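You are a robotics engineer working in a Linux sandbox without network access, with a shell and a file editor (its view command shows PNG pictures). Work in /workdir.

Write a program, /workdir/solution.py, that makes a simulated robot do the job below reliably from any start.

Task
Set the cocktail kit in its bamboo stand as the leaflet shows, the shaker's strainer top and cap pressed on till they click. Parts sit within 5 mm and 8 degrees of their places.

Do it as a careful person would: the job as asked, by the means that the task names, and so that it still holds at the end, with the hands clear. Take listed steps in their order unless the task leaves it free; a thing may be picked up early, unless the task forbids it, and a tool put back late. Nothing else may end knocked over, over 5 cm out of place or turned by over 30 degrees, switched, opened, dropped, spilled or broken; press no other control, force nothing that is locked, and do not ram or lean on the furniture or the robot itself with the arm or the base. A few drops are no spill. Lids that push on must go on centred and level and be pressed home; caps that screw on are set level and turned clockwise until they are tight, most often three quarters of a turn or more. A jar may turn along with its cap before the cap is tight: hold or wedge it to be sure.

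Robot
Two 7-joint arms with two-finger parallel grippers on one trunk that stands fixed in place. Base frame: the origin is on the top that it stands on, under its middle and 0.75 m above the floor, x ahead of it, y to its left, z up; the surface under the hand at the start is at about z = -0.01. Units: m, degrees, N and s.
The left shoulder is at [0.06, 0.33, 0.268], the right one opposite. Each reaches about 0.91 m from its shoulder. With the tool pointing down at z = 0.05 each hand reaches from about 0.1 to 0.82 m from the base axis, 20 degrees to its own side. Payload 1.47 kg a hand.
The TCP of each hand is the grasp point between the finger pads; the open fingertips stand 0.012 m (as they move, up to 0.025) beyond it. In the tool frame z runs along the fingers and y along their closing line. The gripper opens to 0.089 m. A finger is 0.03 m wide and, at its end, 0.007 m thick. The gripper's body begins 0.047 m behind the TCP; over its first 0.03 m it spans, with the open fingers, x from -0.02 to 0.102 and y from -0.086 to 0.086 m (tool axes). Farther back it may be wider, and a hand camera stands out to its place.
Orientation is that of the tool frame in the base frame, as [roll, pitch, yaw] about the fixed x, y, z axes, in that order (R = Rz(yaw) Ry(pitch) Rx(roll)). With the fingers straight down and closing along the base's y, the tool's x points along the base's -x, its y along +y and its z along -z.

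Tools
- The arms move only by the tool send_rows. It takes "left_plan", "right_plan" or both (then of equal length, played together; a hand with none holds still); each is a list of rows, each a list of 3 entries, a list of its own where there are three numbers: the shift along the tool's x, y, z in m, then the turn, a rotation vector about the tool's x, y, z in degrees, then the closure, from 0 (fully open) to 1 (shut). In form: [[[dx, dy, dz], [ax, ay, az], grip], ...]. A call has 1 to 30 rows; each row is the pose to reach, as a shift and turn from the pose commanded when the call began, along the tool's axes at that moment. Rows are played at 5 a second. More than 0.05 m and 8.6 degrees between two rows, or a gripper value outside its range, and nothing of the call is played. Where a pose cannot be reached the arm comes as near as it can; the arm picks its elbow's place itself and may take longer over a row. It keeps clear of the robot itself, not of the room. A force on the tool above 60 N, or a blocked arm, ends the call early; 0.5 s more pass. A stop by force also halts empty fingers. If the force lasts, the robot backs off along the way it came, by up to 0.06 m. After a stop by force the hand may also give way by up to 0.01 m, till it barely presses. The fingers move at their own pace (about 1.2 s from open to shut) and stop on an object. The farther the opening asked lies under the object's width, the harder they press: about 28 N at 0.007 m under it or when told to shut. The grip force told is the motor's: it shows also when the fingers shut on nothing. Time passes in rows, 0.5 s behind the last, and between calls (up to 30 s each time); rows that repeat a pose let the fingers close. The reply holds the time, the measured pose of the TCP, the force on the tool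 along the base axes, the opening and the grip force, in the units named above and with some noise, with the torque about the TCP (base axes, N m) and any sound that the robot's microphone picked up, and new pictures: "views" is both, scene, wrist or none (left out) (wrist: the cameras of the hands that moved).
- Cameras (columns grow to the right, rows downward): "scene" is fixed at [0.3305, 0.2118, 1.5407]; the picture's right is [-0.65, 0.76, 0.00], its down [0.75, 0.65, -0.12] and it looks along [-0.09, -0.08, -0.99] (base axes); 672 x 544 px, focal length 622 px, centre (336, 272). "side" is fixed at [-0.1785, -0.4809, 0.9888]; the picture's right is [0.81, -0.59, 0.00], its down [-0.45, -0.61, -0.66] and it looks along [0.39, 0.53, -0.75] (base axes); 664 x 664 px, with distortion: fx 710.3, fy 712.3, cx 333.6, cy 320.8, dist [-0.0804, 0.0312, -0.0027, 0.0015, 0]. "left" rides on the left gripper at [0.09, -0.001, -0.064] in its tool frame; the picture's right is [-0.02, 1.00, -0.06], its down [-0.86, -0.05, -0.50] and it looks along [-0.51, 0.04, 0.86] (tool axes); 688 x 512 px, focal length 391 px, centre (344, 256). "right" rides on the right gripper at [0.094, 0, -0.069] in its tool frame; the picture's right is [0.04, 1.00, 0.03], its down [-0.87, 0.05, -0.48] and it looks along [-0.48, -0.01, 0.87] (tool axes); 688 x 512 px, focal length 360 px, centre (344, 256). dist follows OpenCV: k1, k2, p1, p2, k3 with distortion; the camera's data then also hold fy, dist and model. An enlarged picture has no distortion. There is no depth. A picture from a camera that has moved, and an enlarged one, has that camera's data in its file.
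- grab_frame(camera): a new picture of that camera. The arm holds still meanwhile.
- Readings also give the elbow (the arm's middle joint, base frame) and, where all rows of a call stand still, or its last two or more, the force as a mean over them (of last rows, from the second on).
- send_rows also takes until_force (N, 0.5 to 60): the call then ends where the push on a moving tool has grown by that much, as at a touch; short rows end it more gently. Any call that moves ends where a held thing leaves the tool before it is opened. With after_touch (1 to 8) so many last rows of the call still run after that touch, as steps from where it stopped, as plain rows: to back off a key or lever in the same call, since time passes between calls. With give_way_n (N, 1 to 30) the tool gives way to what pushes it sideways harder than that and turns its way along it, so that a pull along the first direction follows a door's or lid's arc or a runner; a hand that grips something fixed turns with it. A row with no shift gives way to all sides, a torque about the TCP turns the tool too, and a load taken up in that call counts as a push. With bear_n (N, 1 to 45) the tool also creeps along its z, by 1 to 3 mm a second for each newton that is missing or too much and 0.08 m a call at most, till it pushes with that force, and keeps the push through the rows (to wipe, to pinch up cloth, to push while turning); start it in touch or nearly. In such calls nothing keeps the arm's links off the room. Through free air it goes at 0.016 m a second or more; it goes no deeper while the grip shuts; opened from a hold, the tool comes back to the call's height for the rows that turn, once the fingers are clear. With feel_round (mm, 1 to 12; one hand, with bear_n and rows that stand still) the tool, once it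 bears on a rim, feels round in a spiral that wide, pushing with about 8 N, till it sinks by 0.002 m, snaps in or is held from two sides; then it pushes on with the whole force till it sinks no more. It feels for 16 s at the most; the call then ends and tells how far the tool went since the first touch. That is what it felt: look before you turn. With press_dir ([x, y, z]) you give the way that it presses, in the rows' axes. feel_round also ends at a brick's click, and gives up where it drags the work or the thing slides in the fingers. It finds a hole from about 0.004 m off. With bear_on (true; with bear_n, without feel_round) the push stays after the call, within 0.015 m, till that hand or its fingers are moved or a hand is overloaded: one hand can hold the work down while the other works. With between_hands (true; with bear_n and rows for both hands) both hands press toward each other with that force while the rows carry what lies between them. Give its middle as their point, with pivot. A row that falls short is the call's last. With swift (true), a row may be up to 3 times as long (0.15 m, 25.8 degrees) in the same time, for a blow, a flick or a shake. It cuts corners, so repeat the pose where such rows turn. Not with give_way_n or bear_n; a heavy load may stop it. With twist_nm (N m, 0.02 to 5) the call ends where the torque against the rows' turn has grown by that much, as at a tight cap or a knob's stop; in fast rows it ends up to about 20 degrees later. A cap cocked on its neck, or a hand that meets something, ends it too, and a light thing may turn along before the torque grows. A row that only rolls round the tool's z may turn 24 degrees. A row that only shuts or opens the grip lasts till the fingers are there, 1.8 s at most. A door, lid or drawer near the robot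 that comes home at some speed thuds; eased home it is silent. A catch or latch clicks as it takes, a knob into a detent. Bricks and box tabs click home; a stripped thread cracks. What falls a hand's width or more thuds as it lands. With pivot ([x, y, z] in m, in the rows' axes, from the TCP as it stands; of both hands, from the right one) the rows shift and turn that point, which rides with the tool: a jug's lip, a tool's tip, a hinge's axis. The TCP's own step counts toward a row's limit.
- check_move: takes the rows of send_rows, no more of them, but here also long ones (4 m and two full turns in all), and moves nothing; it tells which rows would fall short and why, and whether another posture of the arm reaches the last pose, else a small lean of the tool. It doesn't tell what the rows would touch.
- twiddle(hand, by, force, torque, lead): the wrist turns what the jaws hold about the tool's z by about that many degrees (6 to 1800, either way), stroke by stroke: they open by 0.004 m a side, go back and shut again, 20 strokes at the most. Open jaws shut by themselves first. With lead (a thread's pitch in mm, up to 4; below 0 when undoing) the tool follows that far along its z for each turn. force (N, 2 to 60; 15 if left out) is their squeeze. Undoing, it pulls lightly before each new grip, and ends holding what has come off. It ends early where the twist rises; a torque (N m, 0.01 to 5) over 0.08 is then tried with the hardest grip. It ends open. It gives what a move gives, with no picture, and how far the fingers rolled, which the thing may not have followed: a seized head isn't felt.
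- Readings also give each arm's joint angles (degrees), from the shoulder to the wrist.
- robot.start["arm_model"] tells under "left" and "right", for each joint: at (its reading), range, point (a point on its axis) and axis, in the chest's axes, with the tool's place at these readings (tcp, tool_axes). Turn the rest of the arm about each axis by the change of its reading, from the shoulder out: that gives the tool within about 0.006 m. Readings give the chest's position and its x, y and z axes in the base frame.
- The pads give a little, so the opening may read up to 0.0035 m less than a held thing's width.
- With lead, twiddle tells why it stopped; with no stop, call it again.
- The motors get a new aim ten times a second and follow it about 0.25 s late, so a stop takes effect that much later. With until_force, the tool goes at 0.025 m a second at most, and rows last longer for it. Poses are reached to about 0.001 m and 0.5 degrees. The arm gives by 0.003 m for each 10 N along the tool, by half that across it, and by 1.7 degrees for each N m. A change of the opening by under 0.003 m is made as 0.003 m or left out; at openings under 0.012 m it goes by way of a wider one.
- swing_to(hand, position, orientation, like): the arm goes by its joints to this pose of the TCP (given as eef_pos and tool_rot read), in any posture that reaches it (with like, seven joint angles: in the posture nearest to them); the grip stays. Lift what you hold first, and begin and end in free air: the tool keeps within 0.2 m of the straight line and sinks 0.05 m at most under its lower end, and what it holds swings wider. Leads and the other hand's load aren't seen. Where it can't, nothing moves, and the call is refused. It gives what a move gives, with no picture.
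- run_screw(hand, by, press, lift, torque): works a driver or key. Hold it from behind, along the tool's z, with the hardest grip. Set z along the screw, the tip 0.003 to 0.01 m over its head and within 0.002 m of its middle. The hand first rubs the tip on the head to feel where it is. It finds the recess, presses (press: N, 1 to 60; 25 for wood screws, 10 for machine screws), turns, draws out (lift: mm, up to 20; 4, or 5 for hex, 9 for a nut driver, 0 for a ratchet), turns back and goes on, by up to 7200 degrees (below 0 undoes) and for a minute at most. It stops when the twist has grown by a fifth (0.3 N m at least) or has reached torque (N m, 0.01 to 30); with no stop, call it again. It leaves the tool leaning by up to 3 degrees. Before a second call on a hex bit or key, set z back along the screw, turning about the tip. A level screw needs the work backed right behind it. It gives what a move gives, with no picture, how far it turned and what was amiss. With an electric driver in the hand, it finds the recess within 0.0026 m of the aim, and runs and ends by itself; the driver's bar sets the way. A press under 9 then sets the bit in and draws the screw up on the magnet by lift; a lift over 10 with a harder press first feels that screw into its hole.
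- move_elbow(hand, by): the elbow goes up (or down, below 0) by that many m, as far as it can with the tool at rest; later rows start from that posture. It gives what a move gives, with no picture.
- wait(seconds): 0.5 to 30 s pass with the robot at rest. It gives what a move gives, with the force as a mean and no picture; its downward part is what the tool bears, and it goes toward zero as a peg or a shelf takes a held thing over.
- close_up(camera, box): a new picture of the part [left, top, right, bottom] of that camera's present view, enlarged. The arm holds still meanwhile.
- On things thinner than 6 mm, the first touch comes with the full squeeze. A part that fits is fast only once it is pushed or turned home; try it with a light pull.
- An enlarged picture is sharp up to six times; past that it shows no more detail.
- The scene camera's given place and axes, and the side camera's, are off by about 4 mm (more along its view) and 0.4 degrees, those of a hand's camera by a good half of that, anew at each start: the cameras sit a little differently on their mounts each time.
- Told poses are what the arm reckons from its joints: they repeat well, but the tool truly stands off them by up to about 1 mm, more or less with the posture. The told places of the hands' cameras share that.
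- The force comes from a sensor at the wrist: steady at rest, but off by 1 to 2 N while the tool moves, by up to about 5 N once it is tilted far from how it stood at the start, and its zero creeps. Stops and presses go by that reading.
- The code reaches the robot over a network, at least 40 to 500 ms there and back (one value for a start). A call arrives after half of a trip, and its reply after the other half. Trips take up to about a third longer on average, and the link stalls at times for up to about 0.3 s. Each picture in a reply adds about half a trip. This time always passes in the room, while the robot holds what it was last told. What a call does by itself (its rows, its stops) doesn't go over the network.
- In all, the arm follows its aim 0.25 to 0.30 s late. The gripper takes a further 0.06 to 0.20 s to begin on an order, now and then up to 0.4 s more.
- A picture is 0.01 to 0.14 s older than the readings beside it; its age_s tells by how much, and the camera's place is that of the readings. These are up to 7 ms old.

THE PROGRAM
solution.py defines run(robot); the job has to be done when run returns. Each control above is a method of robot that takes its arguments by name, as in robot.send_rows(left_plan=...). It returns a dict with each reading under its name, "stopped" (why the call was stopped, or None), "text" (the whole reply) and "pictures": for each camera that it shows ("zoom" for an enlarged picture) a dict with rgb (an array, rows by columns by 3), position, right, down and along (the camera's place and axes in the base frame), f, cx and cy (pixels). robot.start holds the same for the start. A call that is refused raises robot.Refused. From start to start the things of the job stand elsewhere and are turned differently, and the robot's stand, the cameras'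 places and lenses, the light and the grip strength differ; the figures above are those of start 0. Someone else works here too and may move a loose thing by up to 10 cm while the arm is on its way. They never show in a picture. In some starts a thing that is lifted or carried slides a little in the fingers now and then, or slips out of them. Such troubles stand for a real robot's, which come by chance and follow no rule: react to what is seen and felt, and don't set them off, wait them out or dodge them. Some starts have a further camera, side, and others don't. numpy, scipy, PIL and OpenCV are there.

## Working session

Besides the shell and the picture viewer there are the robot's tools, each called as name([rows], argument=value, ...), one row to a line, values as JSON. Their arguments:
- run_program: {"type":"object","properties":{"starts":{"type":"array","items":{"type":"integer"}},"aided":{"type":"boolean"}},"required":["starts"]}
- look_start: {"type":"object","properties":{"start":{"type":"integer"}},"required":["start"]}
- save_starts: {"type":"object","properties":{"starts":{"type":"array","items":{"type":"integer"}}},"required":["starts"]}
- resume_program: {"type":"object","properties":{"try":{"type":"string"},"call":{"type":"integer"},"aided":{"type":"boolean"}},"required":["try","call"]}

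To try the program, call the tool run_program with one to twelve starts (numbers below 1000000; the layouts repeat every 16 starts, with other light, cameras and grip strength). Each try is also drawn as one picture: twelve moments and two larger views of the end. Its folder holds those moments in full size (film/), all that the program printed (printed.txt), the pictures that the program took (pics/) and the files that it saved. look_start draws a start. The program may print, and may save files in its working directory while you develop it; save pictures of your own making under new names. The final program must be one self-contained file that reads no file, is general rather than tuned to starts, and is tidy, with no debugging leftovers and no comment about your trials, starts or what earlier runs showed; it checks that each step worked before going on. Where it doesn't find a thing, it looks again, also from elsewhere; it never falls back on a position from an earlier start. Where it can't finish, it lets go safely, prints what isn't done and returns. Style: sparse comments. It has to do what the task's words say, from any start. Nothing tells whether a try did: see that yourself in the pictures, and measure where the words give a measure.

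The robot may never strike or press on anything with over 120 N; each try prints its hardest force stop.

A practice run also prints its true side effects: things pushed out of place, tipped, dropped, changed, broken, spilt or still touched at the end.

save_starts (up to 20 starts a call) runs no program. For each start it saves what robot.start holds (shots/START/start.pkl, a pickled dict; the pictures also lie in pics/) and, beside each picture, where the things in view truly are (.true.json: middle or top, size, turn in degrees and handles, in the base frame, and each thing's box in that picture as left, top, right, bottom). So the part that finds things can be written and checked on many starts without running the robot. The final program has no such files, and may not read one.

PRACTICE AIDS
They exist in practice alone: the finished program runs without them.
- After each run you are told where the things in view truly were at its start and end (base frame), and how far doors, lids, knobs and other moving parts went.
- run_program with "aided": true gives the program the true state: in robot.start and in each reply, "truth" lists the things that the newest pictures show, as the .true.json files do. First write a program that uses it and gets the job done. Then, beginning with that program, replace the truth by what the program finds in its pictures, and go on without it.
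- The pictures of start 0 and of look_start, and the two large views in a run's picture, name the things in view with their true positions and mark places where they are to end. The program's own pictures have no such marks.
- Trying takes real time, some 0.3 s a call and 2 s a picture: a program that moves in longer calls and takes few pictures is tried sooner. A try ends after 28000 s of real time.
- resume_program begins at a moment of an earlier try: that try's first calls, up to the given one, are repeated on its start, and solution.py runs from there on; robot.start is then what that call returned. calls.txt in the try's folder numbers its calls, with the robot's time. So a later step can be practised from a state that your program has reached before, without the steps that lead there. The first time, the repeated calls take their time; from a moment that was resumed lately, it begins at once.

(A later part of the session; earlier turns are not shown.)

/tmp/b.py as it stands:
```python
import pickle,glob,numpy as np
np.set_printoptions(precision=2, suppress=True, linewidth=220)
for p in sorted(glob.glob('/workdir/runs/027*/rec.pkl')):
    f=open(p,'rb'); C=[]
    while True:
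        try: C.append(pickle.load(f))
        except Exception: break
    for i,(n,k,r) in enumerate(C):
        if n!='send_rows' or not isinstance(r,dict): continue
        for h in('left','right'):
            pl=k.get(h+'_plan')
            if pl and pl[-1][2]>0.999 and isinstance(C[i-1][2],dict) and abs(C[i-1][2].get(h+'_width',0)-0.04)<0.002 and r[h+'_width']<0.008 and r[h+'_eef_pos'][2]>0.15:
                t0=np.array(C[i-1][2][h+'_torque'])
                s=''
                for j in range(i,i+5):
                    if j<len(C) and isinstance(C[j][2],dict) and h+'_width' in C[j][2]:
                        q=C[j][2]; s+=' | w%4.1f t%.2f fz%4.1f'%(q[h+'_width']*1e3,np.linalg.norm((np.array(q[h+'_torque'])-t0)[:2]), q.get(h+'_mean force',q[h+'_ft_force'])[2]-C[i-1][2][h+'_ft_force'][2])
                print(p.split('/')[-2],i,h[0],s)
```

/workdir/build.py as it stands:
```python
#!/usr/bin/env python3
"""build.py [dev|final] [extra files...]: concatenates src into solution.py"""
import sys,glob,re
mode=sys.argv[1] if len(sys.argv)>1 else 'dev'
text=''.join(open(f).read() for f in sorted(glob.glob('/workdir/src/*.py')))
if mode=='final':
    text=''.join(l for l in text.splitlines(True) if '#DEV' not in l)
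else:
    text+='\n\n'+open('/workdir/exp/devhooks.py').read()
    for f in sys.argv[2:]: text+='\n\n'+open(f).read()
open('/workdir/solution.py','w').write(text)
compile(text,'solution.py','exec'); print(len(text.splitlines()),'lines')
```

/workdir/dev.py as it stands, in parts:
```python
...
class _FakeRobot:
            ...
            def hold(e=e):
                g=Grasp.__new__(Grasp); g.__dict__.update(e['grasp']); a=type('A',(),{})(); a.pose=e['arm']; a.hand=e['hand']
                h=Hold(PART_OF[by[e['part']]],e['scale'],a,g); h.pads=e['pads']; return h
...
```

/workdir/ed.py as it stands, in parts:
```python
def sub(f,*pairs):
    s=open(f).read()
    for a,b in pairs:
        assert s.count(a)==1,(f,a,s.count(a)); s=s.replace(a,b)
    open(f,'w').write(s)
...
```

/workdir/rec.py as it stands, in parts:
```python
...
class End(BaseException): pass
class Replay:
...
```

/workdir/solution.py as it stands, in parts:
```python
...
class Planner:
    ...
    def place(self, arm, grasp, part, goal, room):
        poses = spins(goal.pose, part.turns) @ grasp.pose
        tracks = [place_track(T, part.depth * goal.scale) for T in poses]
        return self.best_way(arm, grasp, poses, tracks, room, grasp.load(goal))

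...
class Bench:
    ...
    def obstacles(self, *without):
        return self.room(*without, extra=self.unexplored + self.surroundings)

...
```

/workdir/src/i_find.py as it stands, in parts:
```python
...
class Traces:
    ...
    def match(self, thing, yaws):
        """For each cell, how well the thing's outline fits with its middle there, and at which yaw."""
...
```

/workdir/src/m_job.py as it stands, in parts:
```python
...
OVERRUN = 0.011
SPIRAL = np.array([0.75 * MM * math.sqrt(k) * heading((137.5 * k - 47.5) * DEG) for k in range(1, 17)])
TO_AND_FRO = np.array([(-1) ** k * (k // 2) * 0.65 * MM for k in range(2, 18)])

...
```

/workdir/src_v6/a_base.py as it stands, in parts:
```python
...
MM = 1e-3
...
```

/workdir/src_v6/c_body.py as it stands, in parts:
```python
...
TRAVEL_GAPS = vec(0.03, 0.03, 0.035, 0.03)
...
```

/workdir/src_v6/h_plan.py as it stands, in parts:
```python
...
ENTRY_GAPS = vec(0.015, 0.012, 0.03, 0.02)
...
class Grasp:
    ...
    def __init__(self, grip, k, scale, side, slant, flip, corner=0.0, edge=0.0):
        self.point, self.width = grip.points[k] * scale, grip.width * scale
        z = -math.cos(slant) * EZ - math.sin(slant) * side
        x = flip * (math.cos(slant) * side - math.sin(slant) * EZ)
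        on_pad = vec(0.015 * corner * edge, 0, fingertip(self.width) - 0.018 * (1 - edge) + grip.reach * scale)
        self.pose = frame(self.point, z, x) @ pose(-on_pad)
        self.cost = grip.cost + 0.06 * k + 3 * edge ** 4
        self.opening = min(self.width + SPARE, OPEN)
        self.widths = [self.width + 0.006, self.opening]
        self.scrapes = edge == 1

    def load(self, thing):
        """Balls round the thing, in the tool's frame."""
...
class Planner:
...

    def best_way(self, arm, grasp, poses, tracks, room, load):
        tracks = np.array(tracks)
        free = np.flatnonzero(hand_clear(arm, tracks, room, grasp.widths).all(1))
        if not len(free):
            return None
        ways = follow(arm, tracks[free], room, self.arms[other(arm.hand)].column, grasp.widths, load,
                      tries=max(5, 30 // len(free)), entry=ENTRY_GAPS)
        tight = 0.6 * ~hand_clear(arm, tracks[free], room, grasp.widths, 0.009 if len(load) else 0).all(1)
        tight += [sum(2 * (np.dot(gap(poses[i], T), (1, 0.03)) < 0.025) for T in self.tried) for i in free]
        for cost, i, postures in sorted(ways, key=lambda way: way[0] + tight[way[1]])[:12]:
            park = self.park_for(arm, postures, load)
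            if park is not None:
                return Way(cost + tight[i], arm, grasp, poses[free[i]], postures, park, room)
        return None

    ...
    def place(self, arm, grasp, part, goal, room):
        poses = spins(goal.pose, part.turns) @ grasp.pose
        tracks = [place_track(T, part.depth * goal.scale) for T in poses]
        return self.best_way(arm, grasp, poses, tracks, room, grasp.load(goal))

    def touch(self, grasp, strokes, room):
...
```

```bash
cd /workdir && ./nt.sh 027_start160 0 900 190 | grep -v "anchor" | sed -n '/take bottle/,/inspect/p'; ./nt.sh 027_start168 0 900 190 | grep -v "anchor" | sed -n '/take bottle/,/inspect/p';  sed -n '/^OPENER/,/^[A-Z]* =/p' src/e_shapes.py; sed -i 's/-0.04)<0.002/-0.045)<0.002/' /tmp/b.py; ./py /tmp/b.py
```

```text
[257 426] take bottle opener right h146 w37.5 a30+ pad(-6,10) None
[264 443]   before grasp right 0.8626 1 [-0.08 -0.49 -0.09]
[266 445]   before grasp right 0.8807 1 [-0.55 -0.04  0.12]
[268 450]   width 0.0372 0.0375
[271 458] refused
[279 471]   in hand [0.8  0.82] [-0.08  0.8   0.82] 0.8601
[279 471]   at [ 0.64  1.2  80.92] 1.004
[282 475]   in hand [0.85 0.8 ] [-0.22 -0.7  -0.34] 0.1706
[282 475]   at [-0.52  0.02  7.65] 0.3699
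[283 479]     ! send_rows stopped in row 11 (right hand): the force on the tool changed by as much as was asked; the commanded pose now  
[283 479]   blocked [0.03 0.32 0.43] [-0.1 -0.1  1.2]
[284 481]   dab [-0.66  0.58  0.35] [-0.5 -1.2  5.4]
[285 483]   dab [ 1.04 -0.41  0.45] [-0.5 -1.5  5.1]
[286 485]   dab [-1.67  1.75  0.35] [-0.3 -1.5  5.3]
[287 487]   dab [ 1.41 -0.75  0.45] [-0.5 -1.1  5. ]
[288 489]   dab [-1.55  1.94  0.35] [-0.1 -1.3  5.8]
[289 491]   dab [ 1.66 -1.63  0.35] [-0.5 -1.3  5.9]
[290 492]   dab [-2.56  2.94  0.25] [-0.4 -0.7  3.6]
[291 494]   dab [ 3.23 -2.73  0.45] [-0.1 -0.5  3.6]
[292 496]   dab [-3.55  3.61  0.25] [-0.2 -0.5  3.3]
[293 498]   dab [ 3.3  -3.57  0.25] [-0.1 -0.3  3.6]
[294 500]   dab [-3.75  4.16  0.25] [-0.1 -0.4  3.4]
[295 502]   dab [ 4.   -4.11  0.15] [-0.4 -0.5  3.6]
[296 504]   dab [-4.99  4.25  0.35] [-0.2 -0.5  3.4]
[297 506]   dab [ 4.63 -4.87  0.25] [-0.2 -0.8  3.5]
[298 508]   dab [-5.15  5.3   0.25] [-0.2 -0.5  3.3]
[299 510]   dab [ 4.88 -4.93  0.25] [ 0.1 -0.5  3.4]
[301 510]   in hand [0.87 0.78] [0.18 0.37 0.19] 0.4091
[301 510]   at [ 5.24 -5.55  0.44] 0.3984
[308 518]   in hand [0.71 0.77 0.85] [ 0.12 -0.23 -0.24] 0.1368
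[308 518]   at [ 0.64 -0.08  8.09] 0.05208
[310 527]     ! send_rows stopped in row 16 (right hand): the force on the tool changed by as much as was asked; the commanded pose now  
[310 527]   sunk [ -0.36   0.01 -37.71] [ 0.5 -0.7  1.5]
[315 532]   check [0.87 0.73] [ -0.38   0.99 -37.86] 1.141 
[335 565] inspect shaker tin 0.7111 0.4656 [ -1.36  -1.78 -35.82] 
[350 644] take bottle opener right h66 w35.9 a60+ pad(-7,7) h142 w2.4 a0+ pad(0,17)
[358 666]   before grasp right 0.9115 1 [-0.08 -0.36 -0.12]
[360 667]   before grasp right 0.9004 1 [0.14 0.02 0.29]
[362 673]   width 0.0356 0.03588
[370 686]   in hand [0.82 0.82] [ 0.28 -0.63  0.16] 0.6513
[373 693]   width 0.0023 0.00236
[385 716]   in hand [0.71 0.58] [-0.61 -0.29 -0.75] 0.6171
[385 716]   at [ 0.07 -2.3  78.84] 0.8484
[388 720]   in hand [0.74 0.58] [-0.57  0.22  0.73] 2.438
[388 720]   at [-1.35  1.    8.37] 2.333
[391 723]   in hand [0.69 0.62] [-0.31  0.17 -0.35] 0.1439
[391 723]   at [-0.36  0.8   7.51] 0.2341
[392 727]     ! send_rows stopped in row 13 (left hand): the force on the tool changed by as much as was asked; the commanded pose now l 
[392 727]   blocked [-0.11  0.92  0.61] [ 0.2 -0.1  0.4]
[393 729]   dab [-0.05  0.87  0.61] [-0.3  0.4  3.8]
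[394 731]   dab [ 0.94 -0.69  0.51] [-0.3  0.6  3.8]
[395 733]   dab [-1.18  1.17  0.51] [0.1 0.  3.2]
[396 735]   dab [ 1.   -2.06  0.51] [0.1 0.6 3.7]
[397 737]   dab [-1.28  1.37  0.51] [-0.1  0.5  4.1]
[398 739]   dab [ 1.93 -2.5   0.61] [0.2 0.3 3.8]
[399 741]   dab [-2.04  1.64  0.61] [0.1 0.3 3.6]
[400 742]   dab [ 2.54 -3.82  0.61] [0.3 0.5 3.9]
[401 744]   dab [-2.48  2.28  0.71] [-0.1  0.3  3.5]
[402 746]   dab [ 2.58 -4.52  0.31] [0.4 0.7 4. ]
[403 748]   dab [-2.98  2.89  0.71] [-0.2  0.3  3.4]
[404 750]   dab [ 3.34 -4.9   0.61] [0.2 0.7 3.9]
[405 752]   dab [-3.79  3.87  0.41] [0.2 0.6 3. ]
[406 754]   dab [ 3.56 -5.36  0.61] [0.  0.5 3.9]
[407 756]   dab [-4.12  4.71  0.51] [0.2 0.5 3.7]
[408 758]   dab [ 4.51 -5.96  0.61] [0.2 0.5 3.9]
[410 758]   in hand [0.88 0.52] [-0.04  0.05  0.14] 0.5056
[410 758]   at [ 4.71 -6.46  0.75] 0.6897
[415 761]   in hand [0.48 0.66 0.65] [ 0.61 -0.5  -0.09] 2.218
[415 761]   at [ 1.55 -2.23  6.76] 2.194
[418 770]   in hand [0.53 0.64 0.65] [ 0.11 -0.19 -0.21] 0.295
[418 770]   at [ 0.06 -1.19  7.35] 0.3548
[419 775]     ! send_rows stopped in row 12 (left hand): the force on the tool changed by as much as was asked; the commanded pose now l 
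[419 775]   blocked [-0.28 -0.3   0.15] [ 0.2 -0.1  0.5]
[420 777]   dab [-1.27 -0.61 -2.24] [ 0.1 -0.2  0.3]
[421 781]     ! send_rows stopped in row 17 (left hand): the force on the tool changed by as much as was asked; the commanded pose now l 
[421 781]   sunk [  0.24  -0.57 -37.55] [0.2 0.1 0.5]
[423 781]   in hand [0.73 0.66] [-0.27  0.42 -0.2 ] 0.3208
[423 781]   at [ -0.37  -0.07 -35.65] 0.1626
[428 787]   check [0.71 0.56] [ -0.38   0.02 -37.64] 1.363 
[449 821] inspect shaker tin 0.7384 0.3779 [ -1.21  -0.36 -32.37] 
OPENER = Shape("bottle opener", [
    Plate([[(-15, 0), (15, 0), (19, 5), (19, 165), (15, 170), (-15, 170), (-19, 165), (-19, 5)],
           circle(10.6, 0, 24, 20)[::-1], oblong(0, 148, 26, 18)[::-1]], [-1.25, 1.25], FACE_ON, 4),
], [box((-19, -1.25, 0), (19, 1.25, 170))], [(-90, 15.3), (-90, 1.3)])

REST = Shape("tool rest", [
027_start158 259 r  | w 5.6 t0.12 fz 0.1 | w 9.9 t0.01 fz 0.1 | w46.1 t0.01 fz 0.1 | w46.1 t0.03 fz-0.1
027_start159 288 l  | w 5.6 t0.28 fz 0.4 | w 9.9 t0.04 fz 0.9 | w46.1 t0.04 fz 0.3 | w46.1 t0.06 fz 0.2
027_start160 224 r  | w 5.3 t0.25 fz 0.0 | w 9.9 t0.01 fz-0.0 | w44.8 t0.01 fz-0.1 | w44.8 t0.04 fz-0.3
027_start165 248 l  | w 5.6 t0.24 fz 0.0 | w10.0 t0.02 fz-0.2 | w46.0 t0.04 fz-0.2 | w46.0 t0.03 fz-0.2
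027_start167 233 l  | w 4.7 t0.21 fz 0.8 | w 7.9 t0.03 fz 3.1 | w44.6 t0.04 fz 0.8 | w44.6 t0.09 fz-0.5
027_start168 303 r  | w 4.8 t0.37 fz 0.7 | w 8.1 t0.04 fz 3.8 | w44.9 t0.04 fz 0.3 | w44.9 t0.03 fz-0.3
027_start169 325 r  | w 5.2 t0.12 fz 0.3 | w 9.9 t0.02 fz 0.8 | w44.8 t0.02 fz 0.2 | w44.8 t0.08 fz 0.0
027_start173 253 l  | w 5.2 t0.22 fz-0.2 | w10.0 t0.03 fz-0.3 | w44.8 t0.03 fz-0.2 | w44.8 t0.05 fz-0.4
```

```bash
cd /workdir && cat > /tmp/e27.py <<'E'
from ed import sub
sub('src/m_job.py',
("TO_AND_FRO = np.array([(-1) ** k * (k // 2) * 0.65 * MM for k in range(2, 18)])","TO_AND_FRO = np.array([(-1) ** k * k * (0.17 + 0.005 * k) * MM for k in range(20)])"),
("for k in range(1, 17)])","for k in range(17)])"))
E
./py /tmp/e27.py; grep -h "check \[" runs/02[0-7]*/notes.txt | awk '{print}' | sed 's/.*\] \[/[/' | awk '{gsub(/[\[\]]/," "); print $3}' | sort -n | awk '{printf "%d ", $1}' | tr ' ' '\n' | uniq -c | awk '{printf "%s:%s ", $2, $1}'; echo; cat runs/02[0-7]*/printed.txt | sort | uniq -c | sort -rn
```

```text
-39:3 -38:55 -37:78 -36:38 -33:1 -29:44 -25:1 -14:2 -13:51 -12:35 -8:1 -7:31 -6:12 
     50 The kit is set.
     11 The bottle opener: no hand can get at it.
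      5 The bottle opener: it slipped out of the fingers.
      4 The strainer top: it slipped out of the fingers.
      4 The bottle opener: there was no room to grip it.
      3 The shaker cap: it is not where it was.
      3 The bottle opener: found no way to its place.
      3 The bar spoon: the fingers did not close on it.
      3 The bar spoon: it slipped out of the fingers.
      3 The bar spoon: it is not seen in its place.
      2 The shaker tin: it slipped out of the fingers.
      2 The shaker tin: it is not where it was.
      2 The bottle opener: it is not where it was.
      2 The bottle opener: it did not go in.
      2 The bar spoon: it was not found.
      1 y 2 at [-0.65  1.79  0.2 ] f [-0.11  0.6   3.5 ] None 599.6
      1 y 1.5 at [-0.55  1.5   0.4 ] f [0.34 0.23 3.4 ] None 595.8
      1 y 1.5 at [-0.42  1.44 -1.5 ] f [ 0.12  0.26 -0.2 ] None 622.4
      1 y 1.25 at [-0.26  1.29 -1.3 ] f [-0.03  0.09  0.  ] None 612.9
      1 y 1 at [-0.59  0.74 -1.6 ] f [-0.19 -0.07  0.  ] None 592.0
      1 y 1 at [-0.26  1.29 -1.3 ] f [0.03 0.22 0.2 ] None 620.5
      1 y 0.75 at [-0.62  0.84 -1.4 ] f [ 0.12  0.26 -0.2 ] None 609.1
      1 y 0.5 at [-0.52  0.56 -1.1 ] f [ 0.06  0.13 -0.2 ] None 588.2
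      1 y 0.5 at [-0.03  0.09  0.4 ] f [0.31 0.32 3.5 ] None 618.6
      1 y 0.25 at [-0.44  0.05 -1.5 ] f [-0.03  0.09 -0.2 ] None 605.3
      1 y 0 at [0.  0.  0.4] f [0.31 0.32 3.8 ] None 616.7
      1 y 0 at [-0.91 -0.44  0.5 ] f [0.09 0.35 3.7 ] None 603.4
      1 y 0 at [-0.85 -0.31  0.6 ] f [0.65 0.56 5.5 ] None 586.3
      1 y -2 at [-0.28 -2.44  0.3 ] f [-0.09 -0.03  3.7 ] None 601.5
      1 y -1.5 at [-0.36 -1.94  0.4 ] f [0.2  0.61 3.8 ] None 597.7
      1 y -1.25 at [-0.96 -1.73  0.4 ] f [0.32 0.01 3.7 ] None 614.8
      1 y -1 at [-0.75 -1.44  0.6 ] f [-0.04  0.41  3.6 ] None 593.9
      1 y -0.75 at [-0.8  -0.72  0.4 ] f [-1.2  -0.22  3.3 ] None 611.0
      1 y -0.5 at [-0.52 -0.62  0.5 ] f [0.37 0.45 5.2 ] None 590.1
      1 y -0.25 at [-0.84 -0.62  0.3 ] f [0.06 0.13 3.9 ] None 607.2
      1 [{'name': 'flat bottle opener', 'centre': [0.395, 0.058, 0.136], 'size': [0.039, 0.003, 0.173], 'yaw': 159.0, 'tilt': 1, 'foot_top_z': [0.05, 0.222]}] 
      1 [{'name': 'bamboo stand', 'centre': [0.453, 0.006, 0.017], 'size': [0.284, 0.114, 0.049], 'yaw': 160.0, 'tilt': 0, 'foot_top_z': [-0.007, 0.042]}, {'name': 'flat bottle opener', 'centre': [0.394, 0.058, 0.136], 'size': [0.039, 0.003, 0.173], 'yaw': 159.0, 'tilt': 0, 'foot_top_z': [0.049, 0.222]}]
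      1 The strainer top: it is not where it was.
      1 The shaker tin: there was no room to grip it.
      1 The shaker cap: it did not go in.
      1 The muddler: found no way to its place.
      1 The jigger: it slipped out of the fingers.
      1 The cocktail strainer: it slipped out of the fingers.
      1 The bar spoon: the fingers met something.
      1 The bar spoon: it is not where it was.
      1 The bar spoon: found no way to its place.
      1 Not done: bottle opener.
      1 Not done: bar spoon.
      1 0.0385 21.2 [ 0.8  0.4 -0.6]
```

```bash
cd /workdir && cat > exp/t23.py <<'E'
import sys,os,json,glob,pickle,time
from rec import *
np.set_printoptions(precision=2,suppress=True,linewidth=200)
run,upto=sys.argv[1],int(sys.argv[2])
text=open(f'runs/{run}/solution.py').read()
G={'__name__':'sol'}; d='/tmp/rp%d'%os.getpid(); os.makedirs(d,exist_ok=True); os.chdir(d)
exec(compile(text,'sol','exec'),G); G['keep']=lambda *a:None
R=Replay(run,upto+5)
old=G['Job'].bring
def bring(self,hold):
    if R.i>=upto-1:
        seated=hold.part.seated(self.things[hold.part.base]); print(hold.part.name,hold.grasp)
        for k in range(14):
            t=time.time(); w=self.planner.place(hold.arm,hold.grasp,hold.part,seated,self.obstacles())
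            print(k,w and (round(w.cost,2),np.degrees(w.postures[4])),round(time.time()-t,2))
        raise End('done')
    return old(self,hold)
G['Job'].bring=bring
try: G['run'](R)
except End as e: print(e)
print(open('notes.txt').read()[-600:])
E
./py exp/t23.py 027_start168 185; sed -n '/^def follow/,/^def /p' src/c_body.py
```

```text
muddler <sol.Grasp object at 0x7efde4a4b5d0>
0 None 0.03
1 None 0.03
2 None 0.03
3 None 0.03
4 None 0.03
5 None 0.03
6 None 0.03
7 None 0.03
8 None 0.03
9 None 0.03
10 None 0.03
11 None 0.03
12 None 0.03
13 None 0.03
done
left hand): the force on the tool changed by as much as was asked; the commanded pose now li 
[169 296]   sunk [ -0.38   0.1  -13.77] [0.2 0.5 0.4]
[173 301]   anchor left 0.9581 0.5156 [-0.44 -0.32  0.08 -0.3   0.5   0.04]
[174 301]   anchor right 0.862 0.2852 [-0.53  0.02 -0.    0.56  0.11 -0.46]
[174 301]   check [0.8  0.63] [ -0.08  -0.06 -13.31] 0.3022 
[174 301] direct 5.523
[174 301] take muddler right h80 w17.9 a45+ pad(-8,8) None
[180 317]   before grasp right 0.703 1 [ 0.23 -0.89 -0.19]
[182 318]   before grasp right 0.7823 0.8788 [ 0.08  0.06 -0.04]
[184 323]   width 0.0175 0.01794

def follow(arm, tracks, room, others, widths=None, load=None, tries=6, start=None, entry=TRAVEL_GAPS):
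    """Postures that carry the tool along tracks of equally many poses.

    Gives (cost, track number, postures), the best first.
    """
    tracks = np.asarray(tracks)
    if start is None:
        index = np.repeat(np.arange(len(tracks)), tries)
        seeds = seed_postures(arm, tracks[index, 0])
        seeds[::tries] = arm.q
        q, ok = arm.solve(tracks[index, 0], seeds, 40, JOINT_SLACK + 8 * DEG)
    else:
        index = np.arange(len(tracks))
        q, ok = arm.solve(tracks[:, 0], np.tile(start, (len(tracks), 1)))
    slack = JOINT_SLACK if start is None else JOINT_SLACK / 2
    index, path = index[ok], q[ok, None]
    for k in range(1, tracks.shape[1]):
        if not len(index):
            return []
        q, ok = arm.solve(tracks[index, k], path[:, -1], 10)
        ok &= (arm.slack(q) > slack) & (np.abs(q - path[:, -1]).max(1) < 28 * DEG)
        index, path = index[ok], np.concatenate([path, q[:, None]], 1)[ok]
    cost = np.zeros(len(index))
    for k in reversed(range(tracks.shape[1])):
        if not len(index):
            return []
        q = path[:, k]
        gaps = np.vstack([arm.gaps(q[i:i + 64], room, others, widths, load) for i in range(0, len(q), 64)])
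        agility = np.linalg.svd(arm.jacobian(q)[1], compute_uv=False)[:, -1]
        strain = (np.maximum(0.05 - gaps[:, 2:], 0).sum(1) * 50 + np.maximum(0.034 - gaps[:, 3], 0) * 250
                  + np.maximum(0.1 - agility, 0) * 30 + np.maximum(30 * DEG - arm.slack(q), 0) * 3
                  + np.maximum(np.abs(q[:, 1]) - 65 * DEG, 0) + 1.2 * (q[:, 5] < 0))
        ok = (gaps > (entry if k == 0 and start is None else WORK_GAPS)).all(1) & (agility > 0.03)
        index, path, cost = index[ok], path[ok], np.maximum(cost, strain)[ok]
    cost += 0.35 * joint_distance(path[:, 0], arm.q)
    return [(cost[i], index[i], path[i]) for i in np.argsort(cost)]


def find_path(arm, goal, room, others, detour=False):
```

```bash
cd /workdir && cat > /tmp/e28.py <<'E'
from ed import sub
sub('src/c_body.py',
("tries=6, start=None, entry=TRAVEL_GAPS):","tries=6, start=None, entry=TRAVEL_GAPS, hint=None):"),
("""        seeds[::tries] = arm.q
""","""        seeds[::tries] = arm.q
        if hint is not None:
            seeds[1::tries] = hint
"""))
sub('src/h_plan.py',
("""        self.scrapes = edge == 1
""","""        self.scrapes = edge == 1
        self.placings = {}
"""),
("def best_way(self, arm, grasp, poses, tracks, room, load):","def best_way(self, arm, grasp, poses, tracks, room, load, hint=None):"),
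("entry=ENTRY_GAPS)\n        tight","entry=ENTRY_GAPS, hint=hint)\n        tight"),
("""        return self.best_way(arm, grasp, poses, tracks, room, grasp.load(goal))
""","""        if way := self.best_way(arm, grasp, poses, tracks, room, grasp.load(goal), grasp.placings.get(arm)):
            grasp.placings[arm] = way.postures[0]
        return way
"""))
E
./py /tmp/e28.py; python3 build.py dev exp/e5.py; sed -i "s#open(f'runs/{run}/solution.py')#open('solution.py')#" exp/t23.py; ./py exp/t23.py 027_start168 185 | head -20
```

```text
2486 lines
muddler <sol.Grasp object at 0x7fb137ffaa80>
0 (np.float64(4.7), array([100.65, -93.01, -81.3 , 163.23, 124.96, -58.76, -40.55])) 0.06
1 (np.float64(4.7), array([100.65, -93.01, -81.3 , 163.23, 124.96, -58.76, -40.55])) 0.06
2 (np.float64(4.7), array([100.65, -93.01, -81.3 , 163.23, 124.96, -58.76, -40.55])) 0.06
3 (np.float64(4.7), array([100.65, -93.01, -81.3 , 163.23, 124.96, -58.76, -40.55])) 0.06
4 (np.float64(4.7), array([100.65, -93.01, -81.3 , 163.23, 124.96, -58.76, -40.55])) 0.06
5 (np.float64(4.7), array([100.65, -93.01, -81.3 , 163.23, 124.96, -58.76, -40.55])) 0.06
6 (np.float64(4.7), array([100.65, -93.01, -81.3 , 163.23, 124.96, -58.76, -40.55])) 0.06
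7 (np.float64(4.7), array([100.65, -93.01, -81.3 , 163.23, 124.96, -58.76, -40.55])) 0.06
8 (np.float64(4.7), array([100.65, -93.01, -81.3 , 163.23, 124.96, -58.76, -40.55])) 0.06
9 (np.float64(4.7), array([100.65, -93.01, -81.3 , 163.23, 124.96, -58.76, -40.55])) 0.06
10 (np.float64(4.7), array([100.65, -93.01, -81.3 , 163.23, 124.96, -58.76, -40.55])) 0.06
11 (np.float64(4.7), array([100.65, -93.01, -81.3 , 163.23, 124.96, -58.76, -40.55])) 0.06
12 (np.float64(4.7), array([100.65, -93.01, -81.3 , 163.23, 124.96, -58.76, -40.55])) 0.06
13 (np.float64(4.7), array([100.65, -93.01, -81.3 , 163.23, 124.96, -58.76, -40.55])) 0.06
done
left hand): the force on the tool changed by as much as was asked; the commanded pose now li 
[169 296]   sunk [ -0.38   0.1  -13.77] [0.2 0.5 0.4]
[173 301]   anchor left 0.9581 0.5156 [-0.44 -0.32  0.08 -0.3   0.5   0.04]
[174 301]   anchor right 0.862 0.2852 [-0.53  0.02 -0.    0.56  0.11 -0.46]
```

```bash
cd /workdir && cat > /tmp/d.py <<'E'
import pickle,glob,re,numpy as np
for p in sorted(glob.glob('/workdir/runs/0[12]*/notes.txt')):
    run=p.split('/')[-2]
    if run[:3] in('017','018'): continue
    ls=[l for l in open(p) if 'TROUBLE' in l]
    if not any('slipped' in l for l in ls): continue
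    f=open(p.replace('notes.txt','rec.pkl'),'rb'); C=[]
    while True:
        try: C.append(pickle.load(f))
        except Exception: break
    s=run
    for l in ls:
        i=int(re.match(r'\[(\d+)',l)[1]); t=l.split('TROUBLE')[1].strip()
        if 'slipped' in l:
            n,k,r=C[i]; h=k.get('hand') or [x for x in k if x.endswith('plan')][0][:-5]
            s+=f" | {t.split(' it ')[0]} SLIP {n} z{r[h+'_eef_pos'][2]:.2f}"
        else: s+=' | '+t[:45]
    print(s)
E
./py /tmp/d.py; cat exp/e7.py
```

```text
015_start104 | strainer top SLIP send_rows z0.15 | strainer top it is not where it was | bar spoon it is not seen in its place | bar spoon the right arm found no way | bar spoon no hand can get at it
015_start105 | shaker tin it is not where it was | bar spoon SLIP send_rows z0.11
015_start107 | shaker tin it is not where it was | shaker cap the left arm found no way | jigger SLIP swing_to z0.22 | jigger it was not found | jigger it was not found | jigger it was not found | jigger it was not found | jigger it was not found | jigger it was not found | jigger it was not found | jigger it was not found | jigger it was not found | jigger it was not found | jigger it was not found
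019_start208 | shaker tin it is not where it was | bottle opener SLIP swing_to z0.24 | bottle opener there was no room to grip it
020_start117 | strainer top SLIP send_rows z0.13
020_start119 | bar spoon SLIP send_rows z0.13 | bottle opener it did not go in | bottle opener SLIP swing_to z0.23
021_start128 | bottle opener SLIP send_rows z0.06
022_start132 | bottle opener SLIP send_rows z0.09
022_start135 | jigger SLIP send_rows z0.18 | bar spoon SLIP send_rows z0.11 | cocktail strainer SLIP send_rows z0.13
025_start213 | bar spoon the fingers did not close on it | bottle opener SLIP send_rows z0.12
025_start225 | strainer top SLIP send_rows z0.13
026_start150 | shaker tin SLIP send_rows z0.20 | shaker tin there was no room to grip it
026_start155 | strainer top SLIP send_rows z0.13 | shaker cap it is not where it was | bar spoon SLIP send_rows z0.11 | bar spoon it is not seen in its place
027_start159 | strainer top SLIP swing_to z0.23
027_start169 | shaker tin SLIP send_rows z0.20
def _truth(job,shape):
    tr=job.rig.robot.truth; n=[k for k in NAMES if NAMES[k] is shape][0]
    return (np.round(np.array(tr[n]['centre'])*1e3),tr[n]['yaw'],tr[n]['tilt']) if n in tr else None
_fl=Scout.find_loose
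def find_loose(self,views,area,fallen=None):
    if fallen is not None:
        V=[{k:(cv2.imencode('.png',v)[1] if k=='rgb' else v) for k,v in w.__dict__.items() if k not in('gradients','free','edgels')} for w in views]
        st=dict(self.rig.robot.start); st['pictures']={c:dict(p,rgb=np.zeros((*p['rgb'].shape[:2],0))) for c,p in st['pictures'].items()}
        pickle.dump(dict(views=V,area=area,floor=self.floor,things={s.name:(t.pose,t.scale) for s,t in self.things.items()},truth=dict(self.rig.robot.truth),start=st,fallen=fallen.name),open('case_%03d.pkl'%_LOG[1],'wb'))
    _fl(self,views,area,fallen)
    if fallen is not None: note('TRUTH',fallen.name,_truth(self,fallen))
Scout.find_loose=find_loose
_bring=Job.bring; _dropped=set(); DROP=globals().get('DROP')
def bring(self,hold):
    if hold.part in _dropped or (DROP and hold.part.shape not in DROP): return _bring(self,hold)
    _dropped.add(hold.part); arm=hold.arm
    goal=self.mouth(hold.part); here=hold.thing.middle; f=_rng.uniform(0,0.85)
    top=max(goal[2]+0.03-hold.thing.corners()[:,2].min(),0) if f>0.3 else 0
    T=shifted(arm.aim,(goal-here)*(f,f,0)+EZ*(top+0.02)); T[:3,:3]=turn(_rng.normal(size=3)*0.3)@T[:3,:3]
    Ts=[[T]] if not globals().get('ROLL') else [[pose(T[:3,3]+EZ*0.08,turn(EZ*b)@turn(hold.thing.pose[:3,2]*a)@arm.aim[:3,:3])] for a in (1.9,-1.9) for b in range(6)]
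    ways=follow(arm,Ts,self.obstacles(),self.mate(arm).bulk())
    if ways: self.travel(arm,ways[0][2][0])
    note('DROP',hold.part.name,f,bool(ways),hold.thing.middle*1e3)
    arm.load=NO_BALLS; self.rig.set_opening(arm,arm.width+0.02)
    raise Failed('dropped on purpose')
Job.bring=bring
_run=run
def run(robot):
    global _rng
    _rng=np.random.default_rng(int(abs(robot.start['left_eef_pos'][0]*1e4)+robot.start['pictures']['scene']['rgb'].sum()%1000))
    try: _run(Recorder(robot))
    except Exception: note(traceback.format_exc()); raise
```

```bash
cd /workdir && python3 build.py final && awk 'length>120' solution.py; grep -n "DEV\|note(\|keep(\|traceback\|truth\|open(\|pickle" solution.py; python3 /tmp/unused.py; python3 -m pyflakes solution.py 2>&1 | head; sed -n 1,200p solution.py
```

```text
2391 lines
local unused level {'sheet'}
python3.13: No module named pyflakes
"""Sets a cocktail kit in its bamboo stand with a two-armed robot."""
import contextlib
import functools
import itertools
import math
import re

import cv2
import numpy as np
from scipy import ndimage
from scipy.optimize import least_squares
from scipy.spatial.transform import Rotation

DEG = math.pi / 180
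MM = 1e-3
EX, EY, EZ = np.eye(3)
CROSS = np.array([EX, EY, -EX, -EY])
HANDS = ("left", "right")


class Failed(Exception):
    """A step did not work out."""


class Refusal(Failed):
    """The robot refused a call."""


class Blocked(Failed):
    """An arm found no way."""


class Missing(Failed):
    """A part is nowhere to be seen."""


class Shifted(Failed):
    """The stand is not where it was."""


# ---------------------------------------------------------------- geometry

def vec(*values):
    return np.array(values, float)


def unit(v):
    v = np.asarray(v, float)
    return v / np.maximum(np.linalg.norm(v, axis=-1, keepdims=True), 1e-12)


def norm(v):
    return float(np.linalg.norm(v))


def wrap(angle):
    return (angle + math.pi) % (2 * math.pi) - math.pi


def turn(rotvec):
    return cv2.Rodrigues(np.array(rotvec, float))[0]


def turn_of(matrix):
    return Rotation.from_matrix(matrix).as_rotvec()


def pose(position=(0, 0, 0), rotation=np.eye(3)):
    result = np.eye(4)
    result[:3, :3] = rotation
    result[:3, 3] = position
    return result


def frame(position, z, x):
    """The pose with this z axis whose x axis is as near to x as it can be."""
    z = unit(z)
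    y = unit(np.cross(z, x))
    return pose(position, np.column_stack([np.cross(y, z), y, z]))


def upright(position, yaw=0.0):
    return pose(position, turn(EZ * yaw))


def inverse(T):
    return pose(-T[:3, :3].T @ T[:3, 3], T[:3, :3].T)


def shifted(T, offset):
    return pose(T[:3, 3] + offset, T[:3, :3])


def apply(T, points):
    return np.asarray(points, float) @ T[:3, :3].T + T[:3, 3]


def heading(angle):
    return vec(math.cos(angle), math.sin(angle), 0)


def azimuth(v):
    return math.atan2(v[1], v[0])


def between(a, b):
    return math.acos(np.clip(unit(a) @ unit(b), -1, 1))


def gap(A, B):
    """Distance and angle between two poses."""
    return norm(A[:3, 3] - B[:3, 3]), norm(turn_of(A[:3, :3].T @ B[:3, :3]))


def line(A, B, step, step_angle):
    """Poses from A (left out) to B."""
    distance, angle = gap(A, B)
    count = max(1, math.ceil(max(distance / step, angle / step_angle)))
    rotvec = turn_of(A[:3, :3].T @ B[:3, :3])
    return [pose(A[:3, 3] + t * (B[:3, 3] - A[:3, 3]), A[:3, :3] @ turn(rotvec * t))
            for t in np.arange(1, count + 1) / count]


def other(hand):
    return HANDS[hand == HANDS[0]]


# -------------------------------------------------------------- kinematics

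class Chain:
    """One arm's kinematics, for many postures at once."""

    def __init__(self, start, hand):
        model = start["arm_model"][hand]
        chest = pose(start["chest position"], np.array(start["chest axes"]).T)
        self.at = np.radians(model["at"])
        self.low, self.high = np.radians(model["range"]).T
        self.points = apply(chest, model["point"])
        self.axes = unit(np.array(model["axis"]) @ chest[:3, :3].T)
        self.tool = read_pose(start, hand)
        self.skew = np.array([np.cross(np.eye(3), axis) for axis in self.axes])
        self.skew2 = self.skew @ self.skew

    def links(self, q):
        """How each link has moved since the model's posture: (n, 7, 4, 4)."""
        angle = (np.atleast_2d(q) - self.at)[:, :, None, None]
        moves = np.zeros(angle.shape[:2] + (4, 4))
        rotation = np.eye(3) + np.sin(angle) * self.skew + (1 - np.cos(angle)) * self.skew2
        moves[..., :3, :3] = rotation
        moves[..., :3, 3] = self.points - (rotation @ self.points[:, :, None])[..., 0]
        moves[..., 3, 3] = 1
        for j in range(1, 7):
            moves[:, j] = moves[:, j - 1] @ moves[:, j]
        return moves

    def forward(self, q):
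        return self.links(q)[:, 6] @ self.tool

    def jacobian(self, q):
        moves = self.links(q)
        tool = moves[:, 6] @ self.tool
        axes = (moves[..., :3, :3] @ self.axes[:, :, None])[..., 0]
        points = (moves[..., :3, :3] @ self.points[:, :, None])[..., 0] + moves[..., :3, 3]
        columns = np.concatenate([np.cross(axes, tool[:, None, :3, 3] - points), 0.3 * axes], 2)
        return tool, columns.transpose(0, 2, 1)

    def solve(self, goals, seeds, rounds=30, margin=2 * DEG):
        """Postures near the seeds that reach the goals, and which of them do."""
        q = np.array(np.atleast_2d(seeds), float)
        goals = np.broadcast_to(goals, (len(q), 4, 4))
        done = np.zeros(len(q), bool)
        live = np.arange(len(q))
        for _ in range(rounds):
            tool, jacobian = self.jacobian(q[live])
            rest = goals[live, :3, :3] @ tool[:, :3, :3].transpose(0, 2, 1)
            sine = 0.5 * (rest[:, [2, 0, 1], [1, 2, 0]] - rest[:, [1, 2, 0], [2, 0, 1]])
            angle = np.arctan2(np.linalg.norm(sine, axis=1), 0.5 * (np.trace(rest, axis1=1, axis2=2) - 1))
            error = np.hstack([goals[live, :3, 3] - tool[:, :3, 3], 0.3 * unit(sine) * angle[:, None]])
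            size = np.linalg.norm(error, axis=1)
            busy = size > 2e-4
            done[live[~busy]] = True
            live, jacobian, error, size = live[busy], jacobian[busy], error[busy], size[busy]
            if not len(live):
                break
            across = jacobian.transpose(0, 2, 1)
            damping = (2e-5 + 0.03 * size ** 2)[:, None, None] * np.eye(6)
            step = (across @ np.linalg.solve(jacobian @ across + damping, error[..., None]))[..., 0]
            step /= np.maximum(1, np.abs(step).max(1, keepdims=True) / 0.6)
            q[live] = np.clip(q[live] + step, self.low + margin, self.high - margin)
        return q, done


def read_pose(reply, hand):
    rotation = Rotation.from_euler("xyz", reply[hand + "_tool_rot"], degrees=True)
    return pose(reply[hand + "_eef_pos"], rotation.as_matrix())


# -------------------------------------------------------- collision shapes

def beads(a, b, radius, spacing=1.0):
```

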